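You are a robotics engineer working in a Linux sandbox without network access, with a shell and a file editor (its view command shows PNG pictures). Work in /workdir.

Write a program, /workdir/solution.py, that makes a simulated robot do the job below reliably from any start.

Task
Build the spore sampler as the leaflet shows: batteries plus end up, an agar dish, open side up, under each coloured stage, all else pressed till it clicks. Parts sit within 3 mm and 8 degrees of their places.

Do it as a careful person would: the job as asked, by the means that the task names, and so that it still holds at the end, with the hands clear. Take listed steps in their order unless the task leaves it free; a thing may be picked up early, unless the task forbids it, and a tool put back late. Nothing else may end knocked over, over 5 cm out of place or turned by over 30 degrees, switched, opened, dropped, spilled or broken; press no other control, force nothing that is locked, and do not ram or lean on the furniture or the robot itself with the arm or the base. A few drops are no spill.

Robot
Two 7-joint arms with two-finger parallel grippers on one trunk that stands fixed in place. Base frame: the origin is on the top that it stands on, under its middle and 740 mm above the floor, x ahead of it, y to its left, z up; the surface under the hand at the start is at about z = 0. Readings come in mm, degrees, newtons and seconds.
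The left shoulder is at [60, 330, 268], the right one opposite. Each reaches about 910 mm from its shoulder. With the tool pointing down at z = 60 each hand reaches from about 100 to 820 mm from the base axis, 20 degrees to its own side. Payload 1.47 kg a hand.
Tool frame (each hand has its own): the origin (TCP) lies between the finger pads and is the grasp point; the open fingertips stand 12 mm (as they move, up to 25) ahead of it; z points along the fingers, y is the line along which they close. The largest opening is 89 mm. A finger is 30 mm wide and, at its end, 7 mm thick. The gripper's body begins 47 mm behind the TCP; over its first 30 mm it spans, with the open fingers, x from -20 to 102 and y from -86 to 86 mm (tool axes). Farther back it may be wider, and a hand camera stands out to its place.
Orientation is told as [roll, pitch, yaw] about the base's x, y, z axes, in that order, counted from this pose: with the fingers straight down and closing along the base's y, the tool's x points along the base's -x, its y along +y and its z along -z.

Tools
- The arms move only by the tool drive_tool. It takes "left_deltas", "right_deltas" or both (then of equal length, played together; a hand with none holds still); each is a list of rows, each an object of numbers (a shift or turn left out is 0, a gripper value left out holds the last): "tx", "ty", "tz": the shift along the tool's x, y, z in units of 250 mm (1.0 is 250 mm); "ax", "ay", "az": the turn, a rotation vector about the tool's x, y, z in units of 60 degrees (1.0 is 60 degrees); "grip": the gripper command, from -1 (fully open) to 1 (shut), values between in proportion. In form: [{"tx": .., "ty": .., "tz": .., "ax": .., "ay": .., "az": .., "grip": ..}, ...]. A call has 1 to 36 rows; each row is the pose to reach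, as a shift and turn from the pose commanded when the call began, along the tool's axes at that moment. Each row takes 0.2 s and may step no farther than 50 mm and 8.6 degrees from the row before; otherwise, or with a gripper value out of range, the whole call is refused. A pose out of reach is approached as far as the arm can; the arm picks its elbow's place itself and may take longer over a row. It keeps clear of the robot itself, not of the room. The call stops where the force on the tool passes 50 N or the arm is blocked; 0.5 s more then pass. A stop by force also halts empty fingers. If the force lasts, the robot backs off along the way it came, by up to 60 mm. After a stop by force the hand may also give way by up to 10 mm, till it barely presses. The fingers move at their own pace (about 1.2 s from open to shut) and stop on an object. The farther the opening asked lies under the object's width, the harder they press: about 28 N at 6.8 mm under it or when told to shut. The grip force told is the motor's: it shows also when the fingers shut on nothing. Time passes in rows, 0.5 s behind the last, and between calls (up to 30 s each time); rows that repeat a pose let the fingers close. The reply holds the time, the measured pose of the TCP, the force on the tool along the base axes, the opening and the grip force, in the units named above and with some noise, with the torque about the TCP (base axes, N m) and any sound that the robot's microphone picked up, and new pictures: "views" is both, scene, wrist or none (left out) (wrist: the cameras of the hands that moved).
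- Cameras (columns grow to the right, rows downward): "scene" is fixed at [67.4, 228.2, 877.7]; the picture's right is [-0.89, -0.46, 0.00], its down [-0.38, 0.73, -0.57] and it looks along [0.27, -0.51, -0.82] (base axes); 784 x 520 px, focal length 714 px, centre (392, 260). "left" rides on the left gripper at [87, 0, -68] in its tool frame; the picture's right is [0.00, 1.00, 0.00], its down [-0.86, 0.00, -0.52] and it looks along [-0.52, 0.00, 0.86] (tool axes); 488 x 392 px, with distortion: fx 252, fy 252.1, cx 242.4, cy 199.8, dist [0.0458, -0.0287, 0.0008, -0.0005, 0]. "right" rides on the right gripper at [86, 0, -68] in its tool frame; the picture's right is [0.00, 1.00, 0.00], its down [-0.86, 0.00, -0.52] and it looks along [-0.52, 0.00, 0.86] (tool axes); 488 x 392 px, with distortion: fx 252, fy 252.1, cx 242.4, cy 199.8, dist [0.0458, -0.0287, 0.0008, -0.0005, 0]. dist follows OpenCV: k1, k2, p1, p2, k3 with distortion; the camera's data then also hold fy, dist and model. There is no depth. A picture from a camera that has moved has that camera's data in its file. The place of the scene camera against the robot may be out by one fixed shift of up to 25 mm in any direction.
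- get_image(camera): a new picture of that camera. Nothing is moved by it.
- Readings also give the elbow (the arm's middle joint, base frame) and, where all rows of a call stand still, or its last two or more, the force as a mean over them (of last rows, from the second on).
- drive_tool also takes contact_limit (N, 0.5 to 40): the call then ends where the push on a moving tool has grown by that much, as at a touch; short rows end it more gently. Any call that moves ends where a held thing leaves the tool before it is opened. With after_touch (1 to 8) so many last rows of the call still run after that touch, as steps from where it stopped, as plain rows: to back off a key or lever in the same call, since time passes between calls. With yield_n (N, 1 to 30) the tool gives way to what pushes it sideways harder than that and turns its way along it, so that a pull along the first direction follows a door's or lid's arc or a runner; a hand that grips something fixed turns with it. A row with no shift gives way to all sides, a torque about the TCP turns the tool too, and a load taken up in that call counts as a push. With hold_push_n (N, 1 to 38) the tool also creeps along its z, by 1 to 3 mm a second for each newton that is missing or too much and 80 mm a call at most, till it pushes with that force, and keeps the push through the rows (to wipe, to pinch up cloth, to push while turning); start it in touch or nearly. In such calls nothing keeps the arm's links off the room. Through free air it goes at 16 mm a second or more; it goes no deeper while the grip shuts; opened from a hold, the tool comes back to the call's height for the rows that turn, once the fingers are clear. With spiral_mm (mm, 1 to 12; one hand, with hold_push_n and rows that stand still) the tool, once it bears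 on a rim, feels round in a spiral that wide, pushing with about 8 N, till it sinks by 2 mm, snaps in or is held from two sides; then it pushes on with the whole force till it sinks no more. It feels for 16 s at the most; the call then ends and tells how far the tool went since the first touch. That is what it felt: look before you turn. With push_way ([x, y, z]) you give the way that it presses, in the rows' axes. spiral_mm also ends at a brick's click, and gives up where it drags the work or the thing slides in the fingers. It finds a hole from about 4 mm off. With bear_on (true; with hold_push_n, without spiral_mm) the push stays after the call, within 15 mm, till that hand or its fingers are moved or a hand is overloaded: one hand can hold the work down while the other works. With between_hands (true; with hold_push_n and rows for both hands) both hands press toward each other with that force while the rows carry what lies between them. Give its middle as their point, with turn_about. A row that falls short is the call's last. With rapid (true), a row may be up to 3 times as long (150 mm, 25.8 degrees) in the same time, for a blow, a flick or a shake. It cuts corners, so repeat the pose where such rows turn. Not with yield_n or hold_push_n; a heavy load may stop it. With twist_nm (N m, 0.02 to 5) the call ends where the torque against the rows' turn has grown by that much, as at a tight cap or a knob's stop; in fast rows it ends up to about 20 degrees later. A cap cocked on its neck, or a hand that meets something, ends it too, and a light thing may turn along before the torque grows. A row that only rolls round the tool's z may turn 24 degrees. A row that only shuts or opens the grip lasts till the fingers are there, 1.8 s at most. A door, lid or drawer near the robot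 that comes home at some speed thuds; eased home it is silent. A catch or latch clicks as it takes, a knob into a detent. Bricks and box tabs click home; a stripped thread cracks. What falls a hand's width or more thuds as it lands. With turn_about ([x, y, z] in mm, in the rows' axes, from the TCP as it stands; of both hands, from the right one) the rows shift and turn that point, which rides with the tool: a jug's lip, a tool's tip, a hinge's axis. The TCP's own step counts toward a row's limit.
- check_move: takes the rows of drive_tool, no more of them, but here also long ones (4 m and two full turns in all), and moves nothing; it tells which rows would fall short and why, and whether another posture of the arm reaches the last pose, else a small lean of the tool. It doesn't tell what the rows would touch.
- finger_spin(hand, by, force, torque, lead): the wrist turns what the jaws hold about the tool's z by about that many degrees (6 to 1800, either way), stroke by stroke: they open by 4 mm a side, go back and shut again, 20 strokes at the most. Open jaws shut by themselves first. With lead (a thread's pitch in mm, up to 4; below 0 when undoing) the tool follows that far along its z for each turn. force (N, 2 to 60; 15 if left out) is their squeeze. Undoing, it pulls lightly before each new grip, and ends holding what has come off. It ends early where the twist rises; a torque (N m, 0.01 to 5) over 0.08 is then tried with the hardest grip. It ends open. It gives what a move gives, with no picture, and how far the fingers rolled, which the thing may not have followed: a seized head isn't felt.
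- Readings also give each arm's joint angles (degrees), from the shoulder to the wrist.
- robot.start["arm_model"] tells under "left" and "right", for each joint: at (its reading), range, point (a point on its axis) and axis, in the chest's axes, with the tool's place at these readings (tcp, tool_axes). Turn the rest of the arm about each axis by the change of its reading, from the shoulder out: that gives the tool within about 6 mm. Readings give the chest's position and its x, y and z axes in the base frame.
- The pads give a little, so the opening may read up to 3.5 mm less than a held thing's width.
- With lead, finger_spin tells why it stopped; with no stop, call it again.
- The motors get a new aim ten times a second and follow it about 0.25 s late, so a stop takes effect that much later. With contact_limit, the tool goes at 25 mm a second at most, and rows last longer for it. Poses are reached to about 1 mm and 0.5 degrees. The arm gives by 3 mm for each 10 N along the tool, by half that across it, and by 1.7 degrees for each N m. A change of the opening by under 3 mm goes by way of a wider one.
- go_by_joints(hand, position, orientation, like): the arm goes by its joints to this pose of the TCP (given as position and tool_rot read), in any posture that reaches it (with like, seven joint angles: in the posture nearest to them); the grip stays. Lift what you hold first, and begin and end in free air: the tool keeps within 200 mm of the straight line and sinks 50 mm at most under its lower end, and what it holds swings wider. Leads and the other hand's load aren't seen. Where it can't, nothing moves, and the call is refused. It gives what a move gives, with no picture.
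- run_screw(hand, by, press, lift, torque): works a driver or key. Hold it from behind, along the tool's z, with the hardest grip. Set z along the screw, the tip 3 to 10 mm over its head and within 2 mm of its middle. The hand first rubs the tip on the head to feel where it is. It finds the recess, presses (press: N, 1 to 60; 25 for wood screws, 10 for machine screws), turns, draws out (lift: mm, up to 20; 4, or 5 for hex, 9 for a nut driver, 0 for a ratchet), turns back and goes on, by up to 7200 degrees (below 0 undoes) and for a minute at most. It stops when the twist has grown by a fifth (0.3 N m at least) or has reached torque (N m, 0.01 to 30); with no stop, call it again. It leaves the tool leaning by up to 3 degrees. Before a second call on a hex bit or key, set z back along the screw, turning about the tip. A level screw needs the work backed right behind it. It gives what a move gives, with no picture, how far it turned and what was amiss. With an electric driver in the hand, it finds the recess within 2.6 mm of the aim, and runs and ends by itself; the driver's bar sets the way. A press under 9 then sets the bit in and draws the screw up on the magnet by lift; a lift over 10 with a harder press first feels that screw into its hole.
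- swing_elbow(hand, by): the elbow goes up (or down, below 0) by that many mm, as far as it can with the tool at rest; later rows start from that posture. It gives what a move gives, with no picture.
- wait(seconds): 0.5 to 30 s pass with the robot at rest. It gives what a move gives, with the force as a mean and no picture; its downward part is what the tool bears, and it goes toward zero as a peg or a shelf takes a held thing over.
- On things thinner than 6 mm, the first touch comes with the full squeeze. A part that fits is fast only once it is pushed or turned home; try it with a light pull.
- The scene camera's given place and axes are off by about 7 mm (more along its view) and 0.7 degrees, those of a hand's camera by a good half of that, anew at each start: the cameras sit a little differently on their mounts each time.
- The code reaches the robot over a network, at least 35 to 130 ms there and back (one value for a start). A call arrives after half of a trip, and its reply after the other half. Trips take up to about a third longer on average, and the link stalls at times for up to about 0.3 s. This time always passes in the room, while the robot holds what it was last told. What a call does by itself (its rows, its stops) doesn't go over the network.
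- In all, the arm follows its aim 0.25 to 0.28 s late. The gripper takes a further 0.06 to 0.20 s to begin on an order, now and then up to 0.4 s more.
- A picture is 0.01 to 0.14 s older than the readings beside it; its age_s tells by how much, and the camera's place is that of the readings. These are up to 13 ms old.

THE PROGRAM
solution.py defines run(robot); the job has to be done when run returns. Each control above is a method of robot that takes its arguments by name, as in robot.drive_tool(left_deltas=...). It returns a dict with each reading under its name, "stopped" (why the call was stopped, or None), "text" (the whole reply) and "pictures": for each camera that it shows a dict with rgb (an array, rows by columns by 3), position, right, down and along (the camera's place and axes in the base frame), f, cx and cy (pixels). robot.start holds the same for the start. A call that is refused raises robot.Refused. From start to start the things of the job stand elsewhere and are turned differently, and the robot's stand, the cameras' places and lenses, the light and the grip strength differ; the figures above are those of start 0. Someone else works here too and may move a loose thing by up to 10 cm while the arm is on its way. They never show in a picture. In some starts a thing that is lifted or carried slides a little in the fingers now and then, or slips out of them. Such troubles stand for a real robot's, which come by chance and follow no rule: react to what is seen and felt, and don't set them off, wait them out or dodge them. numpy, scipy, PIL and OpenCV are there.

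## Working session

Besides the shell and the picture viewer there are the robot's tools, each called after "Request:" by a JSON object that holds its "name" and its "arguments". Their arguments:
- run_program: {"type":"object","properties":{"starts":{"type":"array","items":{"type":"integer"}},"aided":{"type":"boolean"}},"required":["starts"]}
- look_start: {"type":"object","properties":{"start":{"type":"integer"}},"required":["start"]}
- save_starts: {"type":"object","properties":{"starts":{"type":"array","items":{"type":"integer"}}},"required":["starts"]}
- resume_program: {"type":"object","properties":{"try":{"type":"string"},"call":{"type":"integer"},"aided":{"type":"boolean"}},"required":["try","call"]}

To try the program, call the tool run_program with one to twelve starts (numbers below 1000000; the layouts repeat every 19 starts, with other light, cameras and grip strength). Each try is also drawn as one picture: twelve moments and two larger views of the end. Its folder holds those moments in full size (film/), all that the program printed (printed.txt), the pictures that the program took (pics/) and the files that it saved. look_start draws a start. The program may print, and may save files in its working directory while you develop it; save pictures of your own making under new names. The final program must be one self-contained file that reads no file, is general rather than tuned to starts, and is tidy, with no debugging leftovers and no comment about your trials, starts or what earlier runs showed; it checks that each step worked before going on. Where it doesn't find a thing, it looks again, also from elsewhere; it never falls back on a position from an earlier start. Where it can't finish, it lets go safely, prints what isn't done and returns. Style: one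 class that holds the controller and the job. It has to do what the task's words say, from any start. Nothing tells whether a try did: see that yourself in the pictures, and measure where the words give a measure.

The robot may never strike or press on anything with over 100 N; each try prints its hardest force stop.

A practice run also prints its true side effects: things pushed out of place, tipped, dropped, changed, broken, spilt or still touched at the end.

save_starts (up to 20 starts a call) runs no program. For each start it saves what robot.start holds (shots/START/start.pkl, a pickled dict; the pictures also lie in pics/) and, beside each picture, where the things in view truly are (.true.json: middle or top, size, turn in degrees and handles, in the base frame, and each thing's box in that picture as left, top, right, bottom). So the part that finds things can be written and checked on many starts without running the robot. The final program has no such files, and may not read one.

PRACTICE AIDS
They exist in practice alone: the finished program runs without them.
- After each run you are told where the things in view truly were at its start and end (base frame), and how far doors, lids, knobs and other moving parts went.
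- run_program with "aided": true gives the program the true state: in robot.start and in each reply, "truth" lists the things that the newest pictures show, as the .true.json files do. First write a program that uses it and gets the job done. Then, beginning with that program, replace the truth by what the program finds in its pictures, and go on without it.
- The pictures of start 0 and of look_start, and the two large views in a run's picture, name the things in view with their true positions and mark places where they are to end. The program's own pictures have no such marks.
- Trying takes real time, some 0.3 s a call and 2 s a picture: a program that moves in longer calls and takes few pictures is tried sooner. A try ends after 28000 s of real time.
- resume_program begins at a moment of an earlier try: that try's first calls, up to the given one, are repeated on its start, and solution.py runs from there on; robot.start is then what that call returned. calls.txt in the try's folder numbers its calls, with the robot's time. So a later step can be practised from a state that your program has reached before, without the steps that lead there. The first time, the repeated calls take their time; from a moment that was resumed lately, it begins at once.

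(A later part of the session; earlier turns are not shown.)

```bash
cd /workdir; cat src/10_head.py src/15_geom.py src/17_shapes.py src/18_kit.py
```

```text
"""Builds the spore sampler of the leaflet with a two-armed robot.

The hand cameras map the table and are calibrated on the sampler's base. Each part
is then located by fitting its edges, gripped, measured in the fingers, lowered on
its seat by touch and checked. Lengths are in mm, angles in degrees, forces in N.
"""
from collections import Counter
from itertools import product
from types import SimpleNamespace as Record

import cv2
import numpy as np
from scipy.spatial.transform import Rotation

# ---------------------------------------------------------------------- the robot
HANDS = ("left", "right")
OTHER = {"left": "right", "right": "left"}
SIDE = {"left": 1, "right": -1}
UP = np.array([0.0, 0.0, 1.0])
TOOL_DOWN = np.diag([-1.0, 1.0, -1.0])
FULL_OPENING = 88.8
CAMERA_PLACE = np.array([87.0, 0.0, -68.0])
CAMERA_PITCH = 31.2
CAMERA_AXIS = np.array([-0.518, 0.0, 0.855])
PARK = np.array([-40.0, 760.0, 380.0])
STAND = [  # x, y, half length, half width, rounding, bottom, top
    (0, 0, 0, 0, 50, 0, 60), (-10, 0, 85, 20, 7, 55, 102), (-15, 0, 15, 0, 24, 95, 900),
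    (60, 330, 0, 0, 63, 0, 20), (60, -330, 0, 0, 63, 0, 20),
    (60, 330, 0, 0, 57, 0, 320), (60, -330, 0, 0, 57, 0, 320)]


def unit(v):
    v = np.asarray(v, float)
    return v / (np.linalg.norm(v, axis=-1, keepdims=True) + 1e-12)


def turn(axis, degrees):
    """Rotation matrices about a unit axis, for one angle or an array of them."""
    x, y, z = axis
    k = np.array([[0, -z, y], [z, 0, -x], [-y, x, 0]], float)
    a = np.radians(degrees)[..., None, None]
    return np.eye(3) + np.sin(a) * k + (1 - np.cos(a)) * (k @ k)


def spin(vector):
    """Rotation matrix of a rotation vector in degrees."""
    return turn(unit(vector), np.linalg.norm(vector))


def turn_between(a, b):
    """Rotation vector, in degrees, that takes the axes a to the axes b."""
    return Rotation.from_matrix(b @ np.swapaxes(a, -1, -2)).as_rotvec(degrees=True)


def angle(a, b):
    return np.degrees(np.arccos(np.clip(np.sum(unit(a) * unit(b), -1), -1, 1)))


def heading(v):
    return np.degrees(np.arctan2(v[..., 1], v[..., 0]))


def swing(a, b):
    """The smallest rotation that takes the direction a to the direction b."""
    axis = np.cross(a, b)
    return turn(unit(axis) if np.linalg.norm(axis) > 1e-9 else (0, 1, 0), angle(a, b))


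def tool_axes(yaw, pitch=0.0):
    return turn(UP, yaw) @ turn((0, 1, 0), pitch) @ TOOL_DOWN


def park_pose(hand):
    return PARK * (1, SIDE[hand], 1), tool_axes(SIDE[hand] * 180)


def fingertip(opening):
    """How far the fingertips stand ahead of the TCP: they swing on 55 mm links."""
    return np.sqrt(55 ** 2 - (opening / 2 - 8.9) ** 2) - 30.0


def block(x, y, a, b, r, bottom, top, yaw=0.0, lean=0.0):
    """An obstacle: a rectangle of half sizes a, b, grown by r; it may lean along x."""
    return np.array([[x, y, a, b, r, bottom, top, np.radians(yaw), lean]], float)


def gaps(points, blocks):
    """Distance of each point to the nearest of the blocks; negative inside one."""
    x, y, a, b, r, bottom, top, yaw, lean = blocks.T.astype(np.float32)
    p = np.asarray(points, np.float32)
    z = p[..., 2:3]
    dx, dy = p[..., 0:1] - x - lean * z, p[..., 1:2] - y
    u = np.abs(dx * np.cos(yaw) + dy * np.sin(yaw)) - a
    v = np.abs(dy * np.cos(yaw) - dx * np.sin(yaw)) - b
    side = np.sqrt(np.maximum(u, 0) ** 2 + np.maximum(v, 0) ** 2) + np.minimum(np.maximum(u, v), 0) - r
    height = np.maximum(z - top, bottom - z)
    outside = np.sqrt(np.maximum(side, 0) ** 2 + np.maximum(height, 0) ** 2)
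    return (outside + np.minimum(np.maximum(side, height), 0)).min(-1, initial=999)


def grown(blocks, by):
    return blocks + (0, 0, 0, 0, by, 0, by, 0, 0)


def hoop(r, z, x=0.0, y=0.0):
    """Points along a level circle, each followed by its tangent."""
    a = np.linspace(0, 2 * np.pi, int(np.clip(2 * r, 12, 36)), endpoint=False)
    return np.c_[x + r * np.cos(a), y + r * np.sin(a), z + 0 * a, -np.sin(a), np.cos(a), 0 * a]


def stroke(a, b):
    """Points along a straight edge, each followed by its tangent."""
    along = np.subtract(b, a)
    length = np.sqrt(along @ along)
    count = min(max(int(length / 4), 2), 24)
    points = a + np.outer(np.arange(count) + 0.5, along / count)
    return np.hstack([points, np.tile(along / length, (count, 1))])


def outline(a, b, z, x=0.0):
    corners = [(x + a, b, z), (x - a, b, z), (x - a, -b, z), (x + a, -b, z)]
    return np.vstack([stroke(corners[i - 1], corners[i]) for i in range(4)])


def patch(xs, ys, zs):
    return np.stack(np.meshgrid(xs, ys, zs), -1).reshape(-1, 3).astype(float)


def turned(name, section, **more):
    """A round part from its section: radius, height and the colour that begins there."""
    corners = np.array([row[:2] for row in section], float)
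    inside = np.zeros((400, 160), np.uint8)
    cv2.fillPoly(inside, [np.rint(4 * corners + (0, 32)).astype(np.int32)], 1)
    field = (cv2.distanceTransform(1 - inside, cv2.DIST_L2, 3)
             - cv2.distanceTransform(inside, cv2.DIST_L2, 3)) / 4

    def distance(p):
        rows = (4 * p[..., 2] + 32.5).astype(int).clip(0, 399)
        return field[rows, np.minimum(4 * np.hypot(p[..., 0], p[..., 1]) + 0.5, 159).astype(int)]

    paint, walls = {}, []
    for a, b, row in zip(corners, corners[1:], section):
        if b[1] - a[1] > 3:
            walls.append((a, b))
        for r, z in stroke(a, b)[::2, :2] if len(row) > 2 else ():
            paint[row[2]] = np.vstack([paint.get(row[2], np.zeros((0, 3))), hoop(r, z)[::3, :3]])
    radius, height = corners.max(0)
    edges = np.vstack([hoop(r, z) for r, z in corners if r > 0])
    return Record(**dict(name=name, edges=edges, hull=edges[:, :3], walls=walls, paint=paint,
                         distance=distance, height=height, top=height, radius=radius, tiers=[]) | more)


def boxy(name, a, b, height, bevel=(0, 0), **more):
    """A box of half sizes a and b."""
    solid = block(0, 0, a, b, 0, 0, height)
    posts = [stroke((x, y, 0), (x, y, height)) for x in (-a, a) for y in (-b, b)]
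    edges = np.vstack([outline(a, b, 0.5), outline(a - bevel[0], b - bevel[1], height), *posts])
    return Record(**dict(name=name, edges=edges, hull=patch((-a, a), (-b, b), (0, height)), walls=[],
                         paint={}, distance=lambda p: gaps(p, solid), height=height, top=height,
                         radius=0, tiers=[]) | more)


def thing_at(shape, place, axes):
    """A thing with the middle of its foot at this place."""
    return Record(shape=shape, place=np.array(place, float), axes=axes, tag=object(),
                  hand=None, seated=False, inspected=False)


def middle(thing):
    return thing.place + thing.axes[:, 2] * thing.shape.height / 2


def tilt(thing):
    return angle(thing.axes[:, 2], UP)


def blocks_of(thing):
    """Upright blocks that enclose a thing."""
    shape, axes = thing.shape, thing.axes
    if shape.tiers and tilt(thing) < 5:
        z = thing.place[2]
        return np.vstack([block(*(thing.place + x * axes[:, 0])[:2], a, b, r, z, z + top, heading(axes[:, 0]))
                          for x, a, b, r, top in shape.tiers])
    yaw = heading(axes[:, 2 if shape.radius else np.abs(axes[2]).argmin()])
    points = (thing.place + shape.hull @ axes.T) @ turn(UP, yaw)
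    low, high = points.min(0), points.max(0)
    half = (high - low)[:2] / 2
    r = min(shape.radius * abs(axes[2, 2]), *half)
    return block(*(turn(UP, yaw) @ (low + high))[:2] / 2, *(half - r), r, low[2], high[2], yaw)


def finger_boxes(opening):
    """The corners of the fingers' ends, shanks and links, in the tool's axes."""
    tip, y = fingertip(opening), opening / 2
    steps = [(0, 7, 0), (0, 9, 12), (0, 16, 42), (-10, 46, 72)]
    levels = [patch((-15.5, 15.5), (y + inner, y + outer), tip - back) for inner, outer, back in steps]
    boxes = [np.vstack(pair) for pair in zip(levels, levels[1:])]
    return boxes + [box * (1, -1, 1) for box in boxes]


def hand_balls(opening):
    """Balls that enclose the hand at this opening: x, y, z in the tool's axes, and radius."""
    tip, y = fingertip(opening), opening / 2
    knuckle = (0, np.interp(opening, (0, 26, 56, 89), (42, 54, 66, 76)),
               np.interp(opening, (0, 26, 56, 89), (-42, -43, -52, -66)))
    rods = [((-14, y + 1, tip - 1), (14, y + 1, tip - 1), 1, 5),
            ((-14, y + 6, tip - 1), (14, y + 6, tip - 1), 1, 5),
            ((-11, y + 4, tip - 10), (11, y + 4, tip - 10), 4, 3),
            ((-8, y + 7, tip - 22), (8, y + 7, tip - 22), 7.5, 2),
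            ((-8, y + 8, tip - 36), (8, y + 8, tip - 36), 8.5, 2),
            ((0, y + 17, tip - 48), knuckle, 12, 3), (knuckle, (0, 42, -95), 12, 3),
            ((0, 12, -67), (0, 36, -67), 22, 2), ((0, 16, -108), (0, 16, -108), 36, 1)]
    rods += [(np.multiply(a, (1, -1, 1)), np.multiply(b, (1, -1, 1)), r, n) for a, b, r, n in rods]
    rods += [((-39, 0, -92), (-39, 0, -110), 21, 2), ((91, 0, -80), (50, 0, -112), 23, 3),
             ((0, 0, -150), (0, 0, -270), 43, 4)]
    return np.vstack([np.c_[np.linspace(a, b, n), np.full(n, r)] for a, b, r, n in rods])


def changed(thing, **fields):
    return Record(**vars(thing) | fields)


# ---------------------------------------------------------------------- the kit
COLOURS = {  # hue, its tolerance, least and most saturation, least and most brightness
    "purple": (295, 45, 0.3, 1, 0.1, 1), "blue": (218, 18, 0.5, 1, 0.1, 1),
    "green": (115, 42, 0.4, 1, 0.1, 1), "yellow": (51, 12, 0.55, 1, 0.2, 1),
    "red": (2, 13, 0.55, 1, 0.15, 1), "orange": (20, 7, 0.58, 1, 0.2, 1),
    "amber": (33, 7, 0.66, 1, 0.2, 1), "moss": (110, 55, 0.15, 0.8, 0.05, 0.6),
    "warm": (31, 10, 0.2, 1, 0.2, 1), "wood": (35, 10, 0.24, 0.66, 0.25, 1), "grey": (0, 180, 0, 0.33, 0.25, 1),
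    "black": (0, 180, 0, 0.4, 0, 0.45), "dyed": (215, 175, 0.45, 1, 0.1, 1)}
STAGES = ("purple", "blue", "green", "yellow", "red")

# sign: what a thing is sought by: a colour, and the height and half sizes of its clearest outline.
SHAPES = {
    colour: turned(
        colour + " stage",
        [(0, 19, colour), (24.8, 19), (24.8, 0.3), (27.9, 0.7, colour), (27.9, 21.8, colour),
         (24.2, 22.3), (24.2, 26.3), (21, 26.3), (20.6, 22.4, colour), (0, 22.4)],
        sign=(colour, 22, 28, 28), tiers=[(0, 0, 0, 28, 22), (0, 0, 0, 24.5, 26.8)],
        grips=[(56, 4, 22)], lead=5, clicks=True, top=22.4)
    for colour in STAGES}
SHAPES.update(
    dish=turned(
        "agar dish",
        [(0, 0, "grey"), (19.4, 0), (19.6, 15), (17.9, 15), (18, 8.7, "warm"), (0, 8.7)],
        sign=("amber", 15, 19, 19), grips=[(39, 7, 15), (39, 2.5, 15)], lead=5, clicks=False),
    cap=turned(
        "dust cap",
        [(0, 12, "orange"), (10.4, 12), (10.4, 0.3), (13.4, 0.6, "orange"), (13.3, 15.7, "orange"),
         (0, 15.7)],
        sign=("orange", 16, 13.4, 13.4), grips=[(27, 3.5, 16)], lead=13, clicks=True),
    battery=turned(
        "battery",
        [(0, 0.8), (12.8, 0.8, "moss"), (12.9, 33.8), (12.8, 47.6, "grey"), (3.5, 48), (3.4, 49.8),
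         (0, 49.8)],
        sign=("grey", 48, 12.8, 12.8), grips=[(26, 40, 47.6), (26, 12, 47.6)], lead=35, clicks=False),
    meter=turned(
        "flow meter",
        [(0, 1.2), (4.7, 1.2, "black"), (4.9, 13.2), (9.3, 13.2, "black"), (9.3, 23),
         (9.2, 67.6, "black"), (9.2, 74.8, "black"), (0, 74.8)],
        sign=("black", 75, 9.2, 9.2), grips=[(18.6, 50, 75), (18.6, 28, 75)], lead=13, clicks=True),
    cone=turned(
        "inlet cone",
        [(7.3, 25, "grey"), (24.8, 10), (24.8, 0), (27.9, 0), (27.9, 11.9, "grey"), (9.9, 26.9),
         (9.7, 39.6), (7.3, 40)],
        sign=("grey", 12, 28, 28), tiers=[(0, 0, 0, r, top) for r, top in
                                           ((28, 16), (23, 21), (17, 27), (10, 40))],
        grips=[(20, 28.3, 40), (56, 2.5, 12)], lead=5, clicks=True),
    cover=boxy(
        "battery cover", 21.4, 38.5, 21.2, bevel=(0.1, 0.65), sign=("black", 22, 21.8, 38.6),
        grips=[(43, 4, 21.6), (77, 4, 21.6)], lead=5, clicks=True,
        paint={"black": patch((-18, 0, 18), np.linspace(-35, 35, 6), (0, 21.6))}))
BASE = boxy(
    "base", 100, 50, 46, sign=("grey", 50, 22.5, 22.5),
    tiers=[(0, 100, 50, 0, 46), (66, 18, 35, 0, 50.5), (-5, 0, 0, 24.5, 51)],
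    edges=np.vstack([outline(100, 50, 46.2), hoop(13.5, 45.4, 66, 16), hoop(13.5, 45.4, 66, -16),
                     hoop(5.35, 45.4, -74)]),
    paint={"grey": patch(np.linspace(-92, 40, 9), (-42, -30, 30, 42), 46)})
BOARD = boxy("board", 170, 317, 9, edges=outline(170, 317, 9))
LEAFLET = boxy("leaflet", 0.5, 210, 297, paint={"near busy": patch(-1, np.arange(-200, 201, 10), (20, 50, 80, 110))})

# The leaflet's steps: the part, and the place of its foot in the base's axes.
STEPS = [("battery", (66, 16, 12)), ("battery", (66, -16, 12)), ("cover", (66, 0, 46)),
         *[(kind, (-5, 0, 46 + 22 * i)) for i, colour in enumerate(STAGES) for kind in ("dish", colour)],
         ("cone", (-5, 0, 156)), ("cap", (-5, 0, 183)), ("meter", (-74, 0, 33))]
COUNTS = Counter(kind for kind, _ in STEPS)
CELL, MAP_CORNER, MAP_SIZE = 3.0, (-30.0, -900.0), (260, 600)
MAP_SPOTS = MAP_CORNER + CELL * np.stack(np.meshgrid(*map(np.arange, MAP_SIZE)), -1)
SURE = 0.4
RANGE = 330


def cell_of(points):
    """Column and row on the table's maps."""
    return np.rint((points[..., :2] - MAP_CORNER) / CELL).astype(int).T.tolist()


HOVER, CRUISE, RELEASE, PINCH = 80, 98, 9, 6
ATTEMPTS = 12
ROUND = ((-100, 0), (100, 0), (35, 25), (-155, 30), (-35, 0), (155, 0))
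LEANS = ((15, 5), (30, 10), (30, 0), (45, 10), (45, 0), (45, -4), (60, 0), (60, 10),
         (70, 10), (88, 10))
```

```bash
cd /workdir; cat src/20_motion.py
```

```text
class SporeSampler:
    """The controller and the job."""

    def __init__(self, robot):
        self.robot = robot
        self.state = robot.start
        self.chest = np.array(robot.start["chest position"], float)
        self.arms = {hand: self.arm_model(hand) for hand in HANDS}
        self.parked = {hand: self.arm_blocks(hand, self.inverse(hand, *park_pose(hand))[0]) for hand in HANDS}
        self.aim = {hand: self.pose(hand) for hand in HANDS}
        self.mount = {hand: np.zeros(6) for hand in HANDS}
        self.held = dict.fromkeys(HANDS)
        self.unclicked = 0
        self.fixtures = np.vstack([block(*row) for row in STAND])
        self.cloths = self.fixtures[:0]
        self.board = self.base = self.seat = None
        self.parts, self.failures, self.phantoms = [], [], []
        self.active = None

    # ------------------------------------------------------------------ kinematics
    def arm_model(self, hand):
        """The arm's joints in the base frame, with all of them at zero."""
        model = self.robot.start["arm_model"][hand]
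        points = np.array(model["point"] + [model["tcp"]], float) + self.chest
        axes = np.vstack([unit(model["axis"]), model["tool_axes"]])
        for i, reading in enumerate(model["at"]):
            back = turn(axes[i], -reading)
            points[i + 1:] = points[i] + (points[i + 1:] - points[i]) @ back.T
            axes[i + 1:] = axes[i + 1:] @ back.T
        return Record(shoulder=points[0], links=np.diff(points, axis=0), axes=axes[:7],
                      tool=axes[7:].T, limits=np.array(model["range"], float))

    def forward(self, hand, q):
        """Joint points (the TCP last), joint axes and tool axes for rows of angles."""
        arm = self.arms[hand]
        axes, points = [], [np.tile(arm.shoulder, (len(q), 1))]
        frame = np.tile(np.eye(3), (len(q), 1, 1))
        for i in range(7):
            axes.append(frame @ arm.axes[i])
            frame = frame @ turn(arm.axes[i], q[:, i])
            points.append(points[-1] + frame @ arm.links[i])
        return np.stack(points, 1), np.stack(axes, 1), frame @ arm.tool

    def inverse(self, hand, positions, axes):
        """Elbow-up joint angles for tool poses, and how far each keeps from a limit."""
        arm = self.arms[hand]
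        positions, axes = np.reshape(positions, (-1, 3)), np.reshape(axes, (-1, 3, 3))
        out = positions - 200 * axes[:, :, 2] - arm.shoulder
        bearing = np.degrees(np.arctan2(out[:, 1], out[:, 0]))
        yaw = np.degrees(np.arctan2(-axes[:, 0, 1], axes[:, 1, 1]))
        q = np.tile([0.0, 0, 0, 110, 0, 70, 0], (len(out), 1))
        q[:, 0], q[:, 6] = bearing * arm.axes[0, 2], (bearing - yaw + 180) * arm.axes[6, 2]
        moved = [0, 1, 3, 4, 5, 6]
        for _ in range(16):
            points, joints, tool = self.forward(hand, q)
            miss = np.hstack([positions - points[:, 7], 200 * np.radians(turn_between(tool, axes))])
            if np.abs(miss).max() < 0.1:
                break
            j = np.dstack([np.cross(joints, points[:, 7:] - points[:, :7]), 200 * joints])[:, moved]
            step = np.linalg.solve(j @ j.transpose(0, 2, 1) + 60 * np.eye(6), j @ miss[..., None])
            step = np.degrees(step[..., 0])
            q[:, moved] += step * np.minimum(1, 25 / np.abs(step).max(1, keepdims=True).clip(1e-9))
        q[:, [0, 4, 6]] = (q[:, [0, 4, 6]] + 180) % 360 - 180
        room = np.minimum(q - arm.limits[:, 0], arm.limits[:, 1] - q).min(1)
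        room = np.minimum(room, np.minimum(q[:, 3] - 24, np.abs(q[:, 5]) - 4))
        return q, np.where(np.abs(miss).max(1) < 0.5, room, -99)

    # ------------------------------------------------------------------ readings
    def pose(self, hand):
        axes = Rotation.from_euler("xyz", self.state[hand + "_tool_rot"], degrees=True).as_matrix()
        return np.array(self.state[hand + "_position"], float), axes @ TOOL_DOWN

    def joints(self, hand):
        return np.array(self.state[hand + "_joint angles"], float)

    def opening(self, hand):
        return self.state[hand + "_gripper_width"]

    def force(self, hand):
        return np.array(self.state[hand + "_wrist_force"], float)

    def listen(self, reply):
        """Keep count of the joints that are yet to click, or have come undone."""
        heard = str(reply.get("heard"))
        self.unclicked = max(self.unclicked + heard.count("pop") - heard.count("snap"), 0)
        return reply

    def take(self, reply):
        self.state = self.listen(reply)
        return reply["stopped"]

    # ------------------------------------------------------------------ moves
    def drive(self, hand, position, axes=None, pace=40.0, opening=None, rest=0, **options):
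        """A straight move of the tool, pace mm to a row. Returns why it stopped, if it did."""
        start, frame = self.aim[hand]
        axes = frame if axes is None else axes
        shift, twist = (position - start) @ frame, turn_between(frame, axes) @ frame
        count = int(np.ceil(max(np.linalg.norm(shift) / pace, np.linalg.norm(twist) / 7, 1)))
        count = min(count, 36 - rest)
        rows = []
        for i in [*range(1, count + 1)] + [count] * rest:
            values = np.r_[shift / 250, twist / 60] * i / count
            rows.append(dict(zip(("tx", "ty", "tz", "ax", "ay", "az"), values.tolist())))
            if opening is not None:
                rows[-1]["grip"] = float(np.clip(1 - 2 * opening / FULL_OPENING, -1, 1))
        stopped = self.take(self.robot.drive_tool(**{hand + "_deltas": rows}, **options))
        short = np.linalg.norm(self.pose(hand)[0] - position) > 12
        self.aim[hand] = self.pose(hand) if stopped or short else (np.array(position, float), axes)
        return stopped or ("fell short" if short else None)

    def shift(self, hand, by, **options):
        return self.drive(hand, self.aim[hand][0] + by, **options)

    def set_opening(self, hand, opening):
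        return self.shift(hand, 0, opening=opening)

    def rise(self, hand, level):
        """Lift the empty hand to this height, also if it first loses touch with something."""
        goal = np.r_[self.aim[hand][0][:2], level]
        if self.drive(hand, goal, pace=15):
            self.drive(hand, goal, pace=15)

    def go(self, hand, position, axes, q):
        """A straight move of the joints. Returns why it failed, if it did.

        It is made in legs that bow so little that the arm picks no way of its own.
        """
        a, between, b = self.forward(hand, np.linspace(self.joints(hand), q, 3))[0][:, 7]
        bow = between - (a + b) / 2
        legs = 1 + int(np.sqrt(max(np.linalg.norm(bow) / 150, -bow[2] / 35)))
        stops = np.linspace(self.joints(hand), q, legs + 1)[1:]
        points, _, frames = self.forward(hand, stops)
        points[-1, 7], frames[-1] = position, axes
        for point, frame, like in zip(points[:, 7], frames, stops):
            angles = Rotation.from_matrix(frame @ TOOL_DOWN).as_euler("xyz", degrees=True)
            try:
                stopped = self.take(self.robot.go_by_joints(
                    hand=hand, position=point.tolist(), orientation=angles.tolist(), like=like.tolist()))
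            except self.robot.Refused as refusal:
                return str(refusal)
            self.aim[hand] = self.pose(hand) if stopped else (point, frame)
            if stopped:
                return stopped
        return None
```

```bash
cd /workdir; cat src/60_job.py
```

```text
    # ------------------------------------------------------------------ gripping
    def pick_up(self, part, plan):
        """Grip a part as planned and lift it. Tells whether it is in the hand."""
        hand, position, axes = plan.hand, plan.way.position, plan.way.axes
        self.use(hand)
        self.set_opening(hand, plan.opening)
        if not self.travel(hand, position + HOVER * UP, axes):
            self.failures.append((hand, position, axes))
            return False
        above = max((part.place + part.shape.hull @ part.axes.T)[:, 2]) + 38 - position[2]
        for height in HOVER, np.clip(above, 20, HOVER - 10):
            if height < HOVER:
                self.drive(hand, position + height * UP, axes)
            seen = self.confirm(part, self.snap(hand))
            if not seen:
                return False
            axes = seen.axes @ part.axes.T @ axes
            position, part = seen.place - axes @ plan.hold.place, seen
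        if not self.align(hand, position + height * UP, axes):
            self.shift(hand, -height * UP, pace=5, contact_limit=4)
        reached = np.linalg.norm(self.pose(hand)[0] - position) < 3
        if reached and self.grip(hand, part, plan.hold.width):
            self.shift(hand, HOVER * UP, pace=20)
            return self.holding(hand)
        self.failures.append((hand, position, axes))
        self.set_opening(hand, plan.opening)
        self.rise(hand, position[2] + HOVER)
        self.lose(part)
        return False

    def align(self, hand, position, axes):
        """Go to a pose by touch, and make up for what the arm misses it by. Returns why it stopped."""
        stopped = self.drive(hand, position, axes, pace=5, contact_limit=5)
        for _ in range(2):
            miss = position - self.pose(hand)[0]
            if not stopped and 0.4 < np.linalg.norm(miss[:2]) < 5:
                self.shift(hand, miss)
        return stopped

    def grip(self, hand, part, width):
        """Shut the fingers. Tells whether they stopped on a thing of this width."""
        self.set_opening(hand, 0)
        if not width - 4.5 < self.opening(hand) < width + 2:
            return False
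        position, axes = self.pose(hand)
        place, turned_by = (part.place - position) @ axes, axes.T @ part.axes
        place[1] -= (place + turned_by[:, 2] * part.shape.height / 2)[1]
        self.held[hand] = changed(part, place=place, axes=turned_by, hand=hand, width=width)
        self.forget(part)
        return True

    def in_fingers(self, hand):
        return self.opening(hand) > self.held[hand].width - 6

    def holding(self, hand):
        """Whether the part is still in the fingers. If it isn't, it is sought."""
        if self.in_fingers(hand):
            return True
        place = self.in_room(hand).place
        self.held[hand] = None
        self.rise(hand, self.pose(hand)[0][2] + 40)
        self.seek(place)
        return False

    # ------------------------------------------------------------------ placing
    def bring(self, hand, target, foot):
        """Bring the held part just over the target, by sight. Returns the target as it was seen."""
        width = self.held[hand].width
        ways = self.ways(hand, self.held[hand], target, (width, width + RELEASE), -1.5)
        if not ways:
            return None
        way = ways[0]
        if not self.travel(hand, way.position + HOVER * UP, way.axes):
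            if self.holding(hand):
                self.failures.append((hand, way.position, way.axes))
            return None
        spun = target.axes.T @ way.axes @ self.held[hand].axes
        for first in True, False:
            if not self.holding(hand):
                return None
            view = self.snap(hand)
            self.sight_held(hand, view)
            if foot and first:
                if not self.sight_seat(view, target):
                    return None
                target = self.seat_for(target, foot)
            axes = target.axes @ spun @ self.held[hand].axes.T
            position = target.place - axes @ self.held[hand].place
            if self.align(hand, position + (target.shape.lead + 6) * UP, axes):
                self.back_off(hand)
                return None
        return changed(target, axes=target.axes @ spun) if self.holding(hand) else None

    def back_off(self, hand):
        if self.holding(hand):
            self.shift(hand, (self.held[hand].shape.lead + 25) * UP, pace=5)
            self.holding(hand)

    def height_over(self, hand, target):
        return self.in_room(hand).place[2] - target.place[2]

    def lower(self, hand, target, height):
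        """Lower the held part by touch to this height over the target. Tells whether it got there."""
        self.shift(hand, 0, rest=2)
        tare = self.force(hand)
        for limit in 3, 4, 5:
            self.shift(hand, (height - self.height_over(hand, target)) * UP, pace=1.5, contact_limit=limit)
            self.shift(hand, 0, rest=2)
            if not self.in_fingers(hand):
                return False
            force = self.force(hand) - tare
            if np.linalg.norm(force) > 1.5:
                self.shift(hand, np.clip(force * (0.2, 0.2, 0.3), -2, 2))
            if self.height_over(hand, target) < max(height, 0) + 2:
                return True
        return False

    def press_home(self, hand, part):
        """Press on a part that lies on its seat, with the fingertips. Tells whether it went home.

        Gripped, it would pass the arm's sideways error on to the joints below and undo them.
        """
        axes, corner = self.aim[hand][1], 0
        if angle(axes[:, 2], -UP) < 8:
            axes = swing(axes[:, 2], -UP) @ axes
        else:
            corner = -15 * np.sign(axes[2, 0])
        home = part.place + part.shape.top * UP - axes @ (corner, 0, fingertip(PINCH))
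        self.rise(hand, home[2] + 14)
        self.drive(hand, home + 14 * UP, axes, opening=PINCH, rest=3)
        for limit in 9, 13, 18:
            self.align(hand, home + 7 * UP, axes)
            self.shift(hand, 0, rest=2)
            tare = self.force(hand)[2]
            self.shift(hand, -4 * UP, pace=2, contact_limit=3)
            for _ in range(15):
                if self.unclicked and self.force(hand)[2] < tare + limit:
                    self.shift(hand, -UP)
            height = self.pose(hand)[0][2] - home[2]
            self.rise(hand, home[2] + 8)
            if not self.unclicked:
                return True
        self.unclicked = 0
        return height < 1.5

    def put(self, hand, target, foot=None):
        """Put the held part at the target and let it go. Tells whether it is there, as it should be."""
        target = self.bring(hand, target, foot)
        if not target:
            return False
        clicks = target.seated and target.shape.clicks
        self.unclicked += clicks
        if not self.lower(hand, target, 2.5 if clicks else -3):
            self.back_off(hand)
            self.unclicked = max(self.unclicked - clicks, 0)
            return False
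        self.set_opening(hand, self.held[hand].width + RELEASE)
        self.held[hand] = None
        self.remember(target)
        home = not (clicks and self.unclicked) or self.press_home(hand, target)
        self.rise(hand, self.pose(hand)[0][2] + 60)
        if home and (clicks or not target.seated or self.sits(hand, target)):
            return True
        self.lose(target)
        return False

    def free_spots(self, part, lying=False):
        """Places on the board where the part can stand, or lie, by itself."""
        spots = patch(np.arange(-120, 121, 30), np.arange(-270, 271, 30), BOARD.height)
        spots = self.board.place + spots @ self.board.axes.T
        room = gaps(spots + 5 * UP, np.vstack([self.surroundings(part), self.cloths]))
        cost = np.linalg.norm(spots - part.place, axis=1) / 10 - np.minimum(room, 80)
        yaws = np.arange(0, 360, 90 if lying or not part.shape.radius else 360)
        return [changed(part, place=spots[i] - UP * (part.shape.hull @ axes[2]).min(), axes=axes,
                        hand=None, seated=False, inspected=False)
                for i in np.argsort(cost)[:6] if room[i] > 45
                for axes in turn(UP, yaws) @ turn((0, 1, 0), 90 * lying)]

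    def set_aside(self, hand):
        """Put the held part down on a free spot."""
        for lying in False, True:
            for spot in self.free_spots(self.in_room(hand), lying) if self.held[hand] else ():
                if self.held[hand]:
                    self.put(hand, spot)

    # ------------------------------------------------------------------ the job
    def plan_for(self, part, foot, ahead=True):
        """A plan to take the part to its seat, else to where it can be gripped better."""
        grips = self.grips(part)
        plan = self.plan_move(grips, [self.seat_for(part, foot)]) or self.plan_move(grips, self.free_spots(part))
        for spot in self.free_spots(part, lying=True) if ahead and not plan and tilt(part) > 45 else ():
            plan = self.plan_move(grips, [spot])
            if plan and self.plan_for(spot, foot, ahead=False):
                break
        return plan

    def install(self, kind, foot):
        """One step of the leaflet. Tells whether the part ended on its seat."""
        self.failures, self.phantoms = [], []
        for _ in range(ATTEMPTS):
            self.seat = self.base.place + self.base.axes @ foot
            loose = [part for part in self.parts if part.shape is SHAPES[kind] and not part.seated]
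            if not loose:
                self.seek(self.base.place)
                if self.missing()[kind] and not any(part.shape is SHAPES[kind] and not part.seated
                                                    for part in self.parts):
                    return False
                continue
            part = min(loose, key=lambda part: np.linalg.norm(part.place - self.seat))
            plan = (tilt(part) < 1 or part.inspected) and self.plan_for(part, foot)
            if not plan:
                self.failures = []
                self.lose(part)
            elif self.pick_up(part, plan):
                hand = plan.hand
                for _ in range(4 if plan.target.seated else 0):
                    if self.held[hand] and self.put(hand, self.seat_for(part, foot), foot):
                        return True
                if not plan.target.seated:
                    self.put(hand, plan.target)
                self.set_aside(hand)
                if self.held[hand]:
                    return False
        return False

    def build(self):
        """Do the leaflet's steps in their order, and say what is left undone."""
        done = 0
        if self.survey():
            if self.missing():
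                self.seek(self.base.place)
            while done < len(STEPS) and self.install(*STEPS[done]):
                done += 1
        for hand in HANDS:
            self.park(hand)
        left = ", ".join(SHAPES[kind].name for kind, _ in STEPS[done:])
        print(f"Not fitted: {left}." if left else "The spore sampler is built.")


def run(robot):
    SporeSampler(robot).build()
```

```bash
cd /workdir; cat src/30_vision.py src/35_find.py
```

```text
    # ------------------------------------------------------------------ pictures
    def view_of(self, hand, picture):
        """A picture freed of distortion, with the state of the hand that took it."""
        lens = np.array([[picture["f"], 0, picture["cx"]],
                         [0, picture.get("fy", picture["f"]), picture["cy"]], [0, 0, 1]], float)
        rgb = np.asarray(picture["rgb"], np.uint8)
        maps = cv2.initUndistortRectifyMap(lens, np.array(picture.get("dist", [0] * 5), float),
                                           None, lens, rgb.shape[1::-1], cv2.CV_32FC1)
        u, _, v = np.linalg.svd(np.array([picture[k] for k in ("right", "down", "along")], float).T)
        held = self.held[hand] and self.in_room(hand)
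        return Record(rgb=cv2.remap(rgb, *maps, cv2.INTER_CUBIC, borderMode=cv2.BORDER_REPLICATE),
                      lens=lens, place=np.array(picture["position"], float), axes=u @ v, hand=hand,
                      tool=self.pose(hand), opening=self.opening(hand), held=held, layers={})

    def snap(self, hand):
        return self.view_of(hand, self.listen(self.robot.get_image(camera=hand))["pictures"][hand])

    def camera(self, view):
        mount = self.mount[view.hand]
        return view.place + view.axes @ mount[:3], view.axes @ spin(mount[3:])

    def project(self, view, points):
        """Pixels and depths of points."""
        eye, axes = self.camera(view)
        p = (points - eye) @ (view.lens @ axes.T).T
        return p[..., :2] / np.maximum(p[..., 2:], 1), p[..., 2]

    def layer(self, view, name):
        """A map of the picture: where it is free of the hand, its edges, or one colour."""
        if name not in view.layers:
            make = dict(free=self.free_map, edges=self.edge_map, contours=self.contours).get(name)
            view.layers[name] = make(view) if make else self.colour_map(view, name)
        return view.layers[name]

    def free_map(self, view):
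        free = np.zeros(view.rgb.shape[:2], np.uint8)
        free[7:-7, 7:-7] = 1
        position, axes = view.tool
        lumps = [position + box @ axes.T for box in finger_boxes(view.opening)]
        if view.held:
            lumps.append(view.held.place + view.held.shape.hull @ view.held.axes.T)
        for lump in lumps:
            hull = cv2.convexHull(self.project(view, lump)[0].clip(-3000, 3000).astype(np.int32))
            cv2.fillConvexPoly(free, hull, 0)
            cv2.polylines(free, [hull], True, 0, 8 if self.mount[view.hand].any() else 36)
        return free

    @staticmethod
    def edge_map(view):
        """Each pixel's edge direction at twice its angle, longer for a clearer edge."""
        image = cv2.GaussianBlur(np.sqrt(view.rgb.astype(np.float32) + 10) * 20, None, 0.7)
        gx, gy = (cv2.Sobel(image, -1, i, 1 - i, scale=0.125) for i in (1, 0))
        xx, yy, xy = (cv2.transform(p, np.ones((1, 3))) for p in (gx * gx, gy * gy, gx * gy))
        return cv2.GaussianBlur(np.dstack([xx - yy, 2 * xy]) / (xx + yy + 30)[..., None], None, 0.7)

    def contours(self, view):
        """The pixels on sharp edges, and for each a pixel farther along its edge."""
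        image = cv2.GaussianBlur((np.sqrt(view.rgb + 10.0) * 15.5).astype(np.uint8), None, 0.7)
        rows, columns = np.nonzero(cv2.Canny(image, 12, 24, L2gradient=True) & self.layer(view, "free"))
        across = np.arctan2(*self.layer(view, "edges")[rows, columns, ::-1].T) / 2
        pixels = np.c_[columns, rows, np.ones(len(rows))]
        return np.stack([pixels, pixels + np.c_[-np.sin(across), np.cos(across), 0 * across]])

    def colour_map(self, view, name):
        if name == "busy":
            return (np.linalg.norm(self.layer(view, "edges"), axis=2) > 0.4).astype(np.uint8)
        if name.startswith("near "):
            return cv2.dilate(self.layer(view, name[5:]), np.ones((11, 11)))
        if "hsv" not in view.layers:
            view.layers["hsv"] = cv2.split(cv2.cvtColor(view.rgb, cv2.COLOR_RGB2HSV_FULL))
        hue, saturation, value = view.layers["hsv"]
        middle_hue, tolerance, *limits = COLOURS[name]
        near = np.abs((np.arange(256) * 360 / 256 - middle_hue + 180) % 360 - 180) <= tolerance
        least_s, most_s, least_v, most_v = (int(255 * limit) for limit in limits)
        return (near[hue] & (saturation >= least_s) & (saturation <= most_s)
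                & (value >= least_v) & (value <= most_v)).astype(np.uint8)

    @staticmethod
    def pick(image, pixels):
        """The map's values at these pixels; those of its border for pixels beyond it."""
        at = (pixels + 0.5).astype(int)
        return image[at[..., 1].clip(0, image.shape[0] - 1), at[..., 0].clip(0, image.shape[1] - 1)]

    # ------------------------------------------------------------------ edge fitting
    def in_sight(self, view, thing, points, grazing, screens=None):
        """Which points of a thing, given in its own axes, neither it nor a screen hides."""
        rays = unit((self.camera(view)[0] - thing.place) @ thing.axes - points)
        steps = np.array([1.5, 3, 5, 8, 12, 17, 23, 30, 40, 55])
        depth = thing.shape.distance(points[:, None] + rays[:, None] * steps[:, None])
        seen = (depth > np.minimum(grazing * steps, 1) - 0.4).all(1)
        if screens is not None and len(screens):
            probes = points[seen, None] + rays[seen, None] * np.arange(4, 200, 14)[:, None]
            seen[seen] = gaps(thing.place + probes @ thing.axes.T, screens).min(1) > 0
        return seen

    def edges_seen(self, view, thing, screens=None):
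        """The edges that a thing shows in a view: points, pixels and normals in the picture."""
        eye = (self.camera(view)[0] - thing.place) @ thing.axes
        rims = [thing.shape.edges[:0]]
        for (r0, z0), (r1, z1) in thing.shape.walls:
            cosine = (r0 + (r1 - r0) / (z1 - z0) * (eye[2] - z0)) / (np.hypot(*eye[:2]) + 1e-9)
            for side in (-1, 1) if abs(cosine) < 0.95 else ():
                a = np.arctan2(eye[1], eye[0]) + side * np.arccos(cosine)
                out = np.array([np.cos(a), np.sin(a), 0])
                rims.append(stroke(r0 * out + z0 * UP, r1 * out + z1 * UP))
        edges = np.vstack([thing.shape.edges, *rims])
        grazing = np.where(np.arange(len(edges)) < len(thing.shape.edges), 0.06, 0)[:, None]
        edges = edges[self.in_sight(view, thing, edges[:, :3], grazing, screens)]
        points = thing.place + edges[:, :3] @ thing.axes.T
        pixels, depth = self.project(view, points)
        ahead = self.project(view, points + edges[:, 3:] @ thing.axes.T)[0] - pixels
        good = (np.linalg.norm(ahead, axis=1) * depth > 0.35 * view.lens[0, 0]) & (depth > 20)
        return points[good], pixels[good], unit(ahead[good, ::-1] * (1, -1))

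    @staticmethod
    def edge_offsets(view, pixels, normals, reach):
        """How far along its normal the clearest near edge lies from each pixel, and its weight."""
        steps = np.arange(-reach - 1.5, reach + 1.6, 0.5)
        across = pixels[:, None] + steps[:, None] * normals[:, None]
        strip = sum(cv2.remap(view.rgb, (across + side * normals[:, None, ::-1] * (1, -1))
                              .astype(np.float32), None, cv2.INTER_CUBIC).astype(np.float32)
                    for side in (-1, 0, 1)) / 3
        slope = np.sqrt(((strip[:, 2:] - strip[:, :-2]) ** 2).mean(2))
        before, here, after = slope[:, :-2], slope[:, 1:-1], slope[:, 2:]
        merit = (here >= before) * (here > after) * np.sqrt(here)
        merit *= np.exp(-(steps[2:-2] / reach) ** 2)
        at = np.arange(len(pixels)), merit.argmax(1)
        bend = np.minimum(before[at] - 2 * here[at] + after[at], -1e-6)
        offsets = steps[2:-2][at[1]] + np.clip(0.25 * (before[at] - after[at]) / bend, -0.3, 0.3)
        return offsets, (merit[at] > 0) * np.clip(here[at] / 8 - 0.3, 0, 1)

    def fit(self, thing, views, slack, reaches=(4, 3, 2, 1.5), frame=np.eye(3), calibrate=False):
        """A copy of the thing, moved till its edges lie on those of the pictures.

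        slack tells how far it may be off along and about the frame's axes. With
        calibrate, the mount of the camera that took the views is fitted as well.
        """
        thing = Record(**vars(thing))
        screens = self.screens(thing)
        stiffness = 1 / np.r_[slack, [6, 6, 6, 1, 1, 1] if calibrate else []].clip(1e-3) ** 2
        moved = np.r_[np.zeros(6), self.mount[views[0].hand] if calibrate else []]
        for reach in reaches:
            rows, offsets, weights = [np.zeros((0, len(moved)))], [[]], [[]]
            pivot = middle(thing)
            for view in views:
                points, pixels, normals = self.edges_seen(view, thing, screens)
                usable = self.usable(view, thing, pixels)
                if not usable.any():
                    continue
                points, pixels, normals = points[usable], pixels[usable], normals[usable]
                eye, axes = self.camera(view)
                pull = np.c_[normals, -(normals * pixels).sum(1)] @ view.lens @ axes.T
                pull /= ((points - eye) @ axes[:, 2])[:, None]
                columns = [pull @ frame, np.radians(np.cross(points - pivot, pull)) @ frame]
                if calibrate:
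                    columns += [-pull @ axes, -np.radians(np.cross(points - eye, pull)) @ axes]
                offset, weight = self.edge_offsets(view, pixels, normals, reach)
                rows, offsets, weights = rows + [np.hstack(columns)], offsets + [offset], weights + [weight]
            rows, offsets, weights = np.vstack(rows), np.hstack(offsets), np.hstack(weights)
            step, misses = np.zeros(len(moved)), 0.3 * offsets
            for _ in range(4):
                weighted = rows.T * weights / (1 + (3.5 * misses / reach) ** 2)
                step = np.linalg.solve(weighted @ rows + np.diag(stiffness),
                                       weighted @ offsets - stiffness * moved)
                misses = offsets - rows @ step
            moved += step
            twist = spin(frame @ step[3:6])
            thing.place = pivot + frame @ step[:3] + twist @ (thing.place - pivot)
            thing.axes = twist @ thing.axes
            if calibrate:
                self.mount[views[0].hand] = moved[6:].copy()
        thing.match = (weights * (np.abs(misses) < 0.7)).sum() / max(len(misses), 20)
        return thing

    def usable(self, view, thing, pixels):
        """Which of a thing's pixels lie in the picture, and not behind the hand."""
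        if thing.hand == view.hand:
            return ((pixels > 7) & (pixels < np.array(view.rgb.shape[1::-1]) - 8)).all(-1)
        return self.pick(self.layer(view, "free"), pixels) > 0

    # ------------------------------------------------------------------ finding things
    def screens(self, thing):
        """The blocks of the other things near one, which may hide it."""
        near = [blocks_of(other) for other in [self.base, *self.parts]
                if other and other.tag is not thing.tag and not thing.hand
                and np.linalg.norm((other.place - thing.place)[:2]) < 150]
        return grown(np.vstack(near), -1) if near else None

    def overhead(self, views, colour, level):
        """Maps of one level: the share of the views that show the colour there, and their count."""
        total = 0
        for view in views:
            eye, axes = self.camera(view)
            cells = np.c_[CELL * np.eye(3)[:, :2], np.r_[MAP_CORNER, level] - eye]
            free = self.layer(view, "free")
            both = cv2.warpPerspective(
                np.dstack([self.layer(view, colour) & free, free]), view.lens @ axes.T @ cells,
                MAP_SIZE, flags=cv2.WARP_INVERSE_MAP | cv2.INTER_NEAREST)
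            near = cv2.circle(np.zeros(both.shape[:2], np.uint8), cell_of(eye), int(RANGE / CELL), 1, -1)
            total = total + both * near[..., None]
        shown, count = cv2.split(total.astype(np.float32))
        return shown / (count + 0.3), count

    def votes(self, views, level, distance):
        """A map of one level: how much edge lies at this distance round each spot, facing it."""
        total = np.zeros(MAP_SIZE[::-1], np.float32)
        for view in views:
            eye, axes = self.camera(view)
            rays = self.layer(view, "contours") @ np.linalg.inv(view.lens).T @ axes.T
            here, ahead = rays[..., :2] * (level - eye[2]) / np.minimum(rays[..., 2:], -1e-3)
            near = np.hypot(*here.T) < RANGE
            here, along = here[near] + eye[:2], (ahead - here)[near]
            for side in (-distance, distance):
                at = np.array(cell_of(here + unit(along[:, ::-1]) * (side, -side)))
                inside = ((at >= 0) & (at < np.c_[list(MAP_SIZE)])).all(0)
                np.add.at(total, tuple(at[::-1, inside]), np.hypot(*along[inside].T).clip(0, 2.5))
        return cv2.GaussianBlur(total, None, 0.9)

    def spots(self, views, colour, level, radii):
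        """The likeliest places of an outline of these half sizes, with this colour within."""
        share, seen = self.overhead(views, colour, level)
        votes = {radius: self.votes(views, level, radius) for radius in radii}
        merit = np.sqrt(votes[radii[0]] * votes[radii[1]]) / (seen + 1.5)
        merit -= cv2.GaussianBlur(merit, None, 4)
        merit *= 0.1 + cv2.GaussianBlur(share, None, 0.5 * min(radii) / CELL)
        peaks = (merit == cv2.dilate(merit, np.ones((9, 9)))) & (merit > 0)
        return MAP_SPOTS[peaks][np.argsort(-merit[peaks])[:200]]

    @staticmethod
    def clear_of(spots, level, blocks):
        return spots[gaps(np.c_[spots, np.full(len(spots), level)], blocks) > 3]

    def best_views(self, views, point, count):
        """The nearest views that show the point."""
        seen = [(self.project(view, point), view) for view in views]
        seen = [(depth * (1 + (np.linalg.norm(pixel - view.lens[:2, 2]) / 260) ** 4), i)
                for i, ((pixel, depth), view) in enumerate(seen)
                if depth > 50 and self.pick(self.layer(view, "free"), pixel)]
        return [views[i] for _, i in sorted(seen)[:count]]

    def likeness(self, thing, views, shifts=np.zeros((1, 3))):
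        """How well the pictures show the thing's edges and colours, for each shift of it."""
        sums = np.zeros((4, len(shifts)))
        screens = self.screens(thing)
        for view in views:
            points, _, normals = self.edges_seen(view, thing, screens)
            doubled = np.c_[normals[:, 0] ** 2 - normals[:, 1] ** 2, 2 * normals.prod(1)]
            at = self.project(view, points + shifts[:, None])[0]
            usable = self.usable(view, thing, at)
            agreement = (self.pick(self.layer(view, "edges"), at) * doubled).sum(-1)
            sums[:2] += (agreement * usable).sum(1), usable.sum(1)
            for colour, points in thing.shape.paint.items():
                points = points[self.in_sight(view, thing, points, 0.15, screens)]
                at = self.project(view, thing.place + points @ thing.axes.T + shifts[:, None])[0]
                usable = self.usable(view, thing, at)
                sums[2:] += (self.pick(self.layer(view, colour), at) * usable).sum(1), usable.sum(1)
        likeness = sums[0] / (sums[1] + 10) * (sums[2] + 2) / (sums[3] + 4)
        return likeness, likeness * np.sqrt(sums[1]) * (1 if thing.axes[2, 2] > 0.7 else 0.87)

    @staticmethod
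    def stances(shape):
        """The ways that a thing may be turned where it rests: the usual ones, then the others."""
        def ways(lean, step, axis=(0, 1, 0), end=360):
            return list(turn(UP, np.arange(0, end, step)) @ turn(axis, lean))

        if shape is BASE:
            return [ways(0, 4)]
        if not shape.radius:
            return [ways(0, 9, end=180) + ways(14, 12) + ways(10, 12, (1, 0, 0)),
                    ways(90, 9, end=180) + ways(90, 9, (1, 0, 0), 180)]
        return [ways(0, 360) + ways(180, 360) + ways(18, 60),
                ways(90, 15) + ways(123, 20) * (shape is SHAPES["cone"]),
                ways(38, 30) + ways(62, 24) + ways(155, 45)]

    def search(self, shape, spot, views, floor, effort):
        """The best account of the pictures by a thing of this shape near the spot."""
        views = self.best_views(views, np.r_[spot[:2], floor + shape.height / 2], 1 if shape is BASE else 4)
        shifts = patch(*[np.arange(-12, 13, 3)] * 2, 0)
        slack = [9, 9, 15, 0, 0, 5] if shape is BASE else [4, 4, 3, 8, 8, 8]
        best = None
        for stances in self.stances(shape)[:effort] if views else ():
            guesses = []
            for axes in stances:
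                place = spot[:2] - axes[:2, 2] * shape.height / 2
                guess = thing_at(shape, np.r_[place, floor - (shape.hull @ axes[2]).min()], axes)
                evidence = self.likeness(guess, views, shifts)[1]
                guess.place += shifts[evidence.argmax()]
                guesses.append((evidence.max(), guess))
            for _, guess in sorted(guesses, key=lambda pair: -pair[0])[:3]:
                found = self.judged(self.fit(guess, views, slack, (5, 3, 2, 1.5)), views)
                best = found if not best or found.evidence > best.evidence else best
            if best.likeness > SURE:
                break
        return best

    def judged(self, thing, views):
        thing.likeness, thing.evidence = (score[0] for score in self.likeness(thing, views))
        return thing

    def ground(self, point):
        """The height of what a loose thing at this point would rest on."""
        under = [blocks_of(thing)[0] for thing in (self.board, self.base) if thing]
        return max([row[6] for row in under if gaps(np.r_[point[:2], row[6]], row[None]) <= 0.01] + [0])

    def taken(self, shape):
        """Where a missing part of this shape can't be."""
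        known = [part for part in self.parts if not part.seated or part.shape is shape]
        return np.vstack([self.fixtures, *map(blocks_of, known)])

    def find_base(self, views):
        """The base, sought by its steel ring."""
        colour, level, *radii = BASE.sign
        for spot in self.clear_of(self.spots(views, colour, level + 7, radii), 5, self.fixtures)[:12]:
            base = self.search(BASE, spot, views, 0, 1)
            if base and base.likeness > 0.5:
                return base
        return None

    def find_fixtures(self, views):
        """Map the board with its block, the leaflet behind it and the cloths."""
        wood = self.overhead(views, "wood", 9)[0]
        inner, outer = (cv2.blur(wood, (int(340 / CELL) + k, int(634 / CELL) + k)) for k in (0, 10))
        at = np.unravel_index((inner - 0.9 * outer).argmax(), wood.shape)
        self.board = self.fit(thing_at(BOARD, np.r_[MAP_SPOTS[at], 0], np.eye(3)), views,
                              [20, 20, 0, 0, 0, 3], (12, 8, 4, 2))
        place, axes = self.board.place, self.board.axes
        leaflet = thing_at(LEAFLET, place + axes @ (173.5, 0, 8), axes @ turn((0, 1, 0), 30.6))
        shifts = patch(np.arange(-6, 19, 3), np.arange(-150, 151, 3), 0)
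        leaflet.place += shifts[self.likeness(leaflet, views, shifts)[1].argmax()]
        leaflet = self.fit(leaflet, views, [5, 5, 0, 0, 0, 3], (8, 5, 3, 2))
        yaw = np.degrees(np.arctan2(-leaflet.axes[0, 1], leaflet.axes[1, 1]))
        x, y, _ = leaflet.place + turn(UP, yaw) @ (-3, 0, 0)
        self.fixtures = np.vstack([
            *[block(*row) for row in STAND], block(x + 90, y, 90, 210, 2, 0, 268, yaw, 0.59),
            block(*(place + axes @ (-98, -10, 0))[:2], 19, 19, 0, 0, 26)])
        cloth = cv2.blur(self.overhead(views, "dyed", 25)[0], (5, 5)) > 0.45
        depth = cv2.distanceTransform(cloth.astype(np.uint8), cv2.DIST_L2, 3) * CELL
        cores = (depth > 42) & (gaps(np.dstack([MAP_SPOTS, depth * 0 + 25]), self.fixtures) > 0)
        cores[np.arange(len(cores)) % 5 > 0] = cores[:, np.arange(cores.shape[1]) % 5 > 0] = False
        self.cloths = np.vstack([self.fixtures[:0], *[
            block(*spot, 0, 0, r - 4, 0, 55) for spot, r in zip(MAP_SPOTS[cores], depth[cores])]])

    def missing(self):
        """How many parts of each kind are at no known place."""
        known = self.parts + [part for part in self.held.values() if part]
        return COUNTS - Counter(kind for kind in SHAPES for part in known if part.shape is SHAPES[kind])

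    def leads(self, kind, views, effort):
        """Spots where a missing part of this kind may be, each with the height that it would rest at."""
        shape, count = SHAPES[kind], self.missing()[kind] + effort
        colour, level, *radii = shape.sign
        lying = next(iter(shape.paint)), shape.radius or radii[0], (shape.radius or radii[1], shape.height / 2)
        taken, deck = self.taken(shape), self.base.place[2] + BASE.height
        leads = [] if self.seat is None else [(self.seat, self.seat[2])]
        for colour, level, radii in [(colour, level, radii), lying][:effort]:
            spots = self.spots(views, colour, level + 4.5, radii)
            spots = self.clear_of(spots, 10, np.vstack([taken, blocks_of(self.base)]))
            leads += [(spot, self.ground(spot)) for spot in spots[:count]]
            if self.seat is not None:
                spots = self.clear_of(self.spots(views, colour, deck + level, radii), deck + 5, taken)
                leads += [(spot, deck) for spot in spots[:count] if self.ground(spot) > deck - 1]
        return leads

    def find_parts(self, views):
        """Add the missing parts, as far as the pictures show them."""
        for effort in 1, 3:
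            for kind, wanted in self.missing().items():
                shape, found = SHAPES[kind], []
                for spot, floor in self.leads(kind, views, effort):
                    if sum(part.likeness > SURE + 0.1 * (effort > 1) for part in found) < wanted:
                        found += filter(None, [self.search(shape, spot, views, floor, effort)])
                for part in sorted(found, key=lambda part: -part.likeness):
                    sure = part.likeness > SURE and part.match > SURE and tilt(part) < 25
                    likely = effort > 1 and min(part.likeness, part.match) > 0.3 and not any(
                        other.shape is shape and np.linalg.norm(middle(other) - middle(part)) < 15
                        for other in self.phantoms)
                    if kind in self.missing() and (sure or likely) and gaps(middle(part), self.taken(shape)) > 3:
                        self.parts.append(self.settled(part))

    def settled(self, part):
        """The part, set level on the ground if it is nearly so."""
        ground, rims = self.ground(part.place), part.place + part.shape.hull @ part.axes.T
        astride = len({self.ground(point) for point in rims[::max(1, len(rims) // 30)]}) > 1
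        if tilt(part) < (4 if astride else 12) and abs(part.place[2] - ground) < 5:
            return changed(part, place=np.r_[middle(part)[:2], ground], axes=turn(UP, heading(part.axes[:, 0])))
        if part.shape.radius:
            return changed(part, axes=turn(UP, heading(part.axes[:, 2])) @ turn((0, 1, 0), tilt(part)))
        return part

    def forget(self, part):
        self.parts = [other for other in self.parts if other.tag is not part.tag]

    def remember(self, part):
        self.forget(part)
        self.parts.append(part)
```

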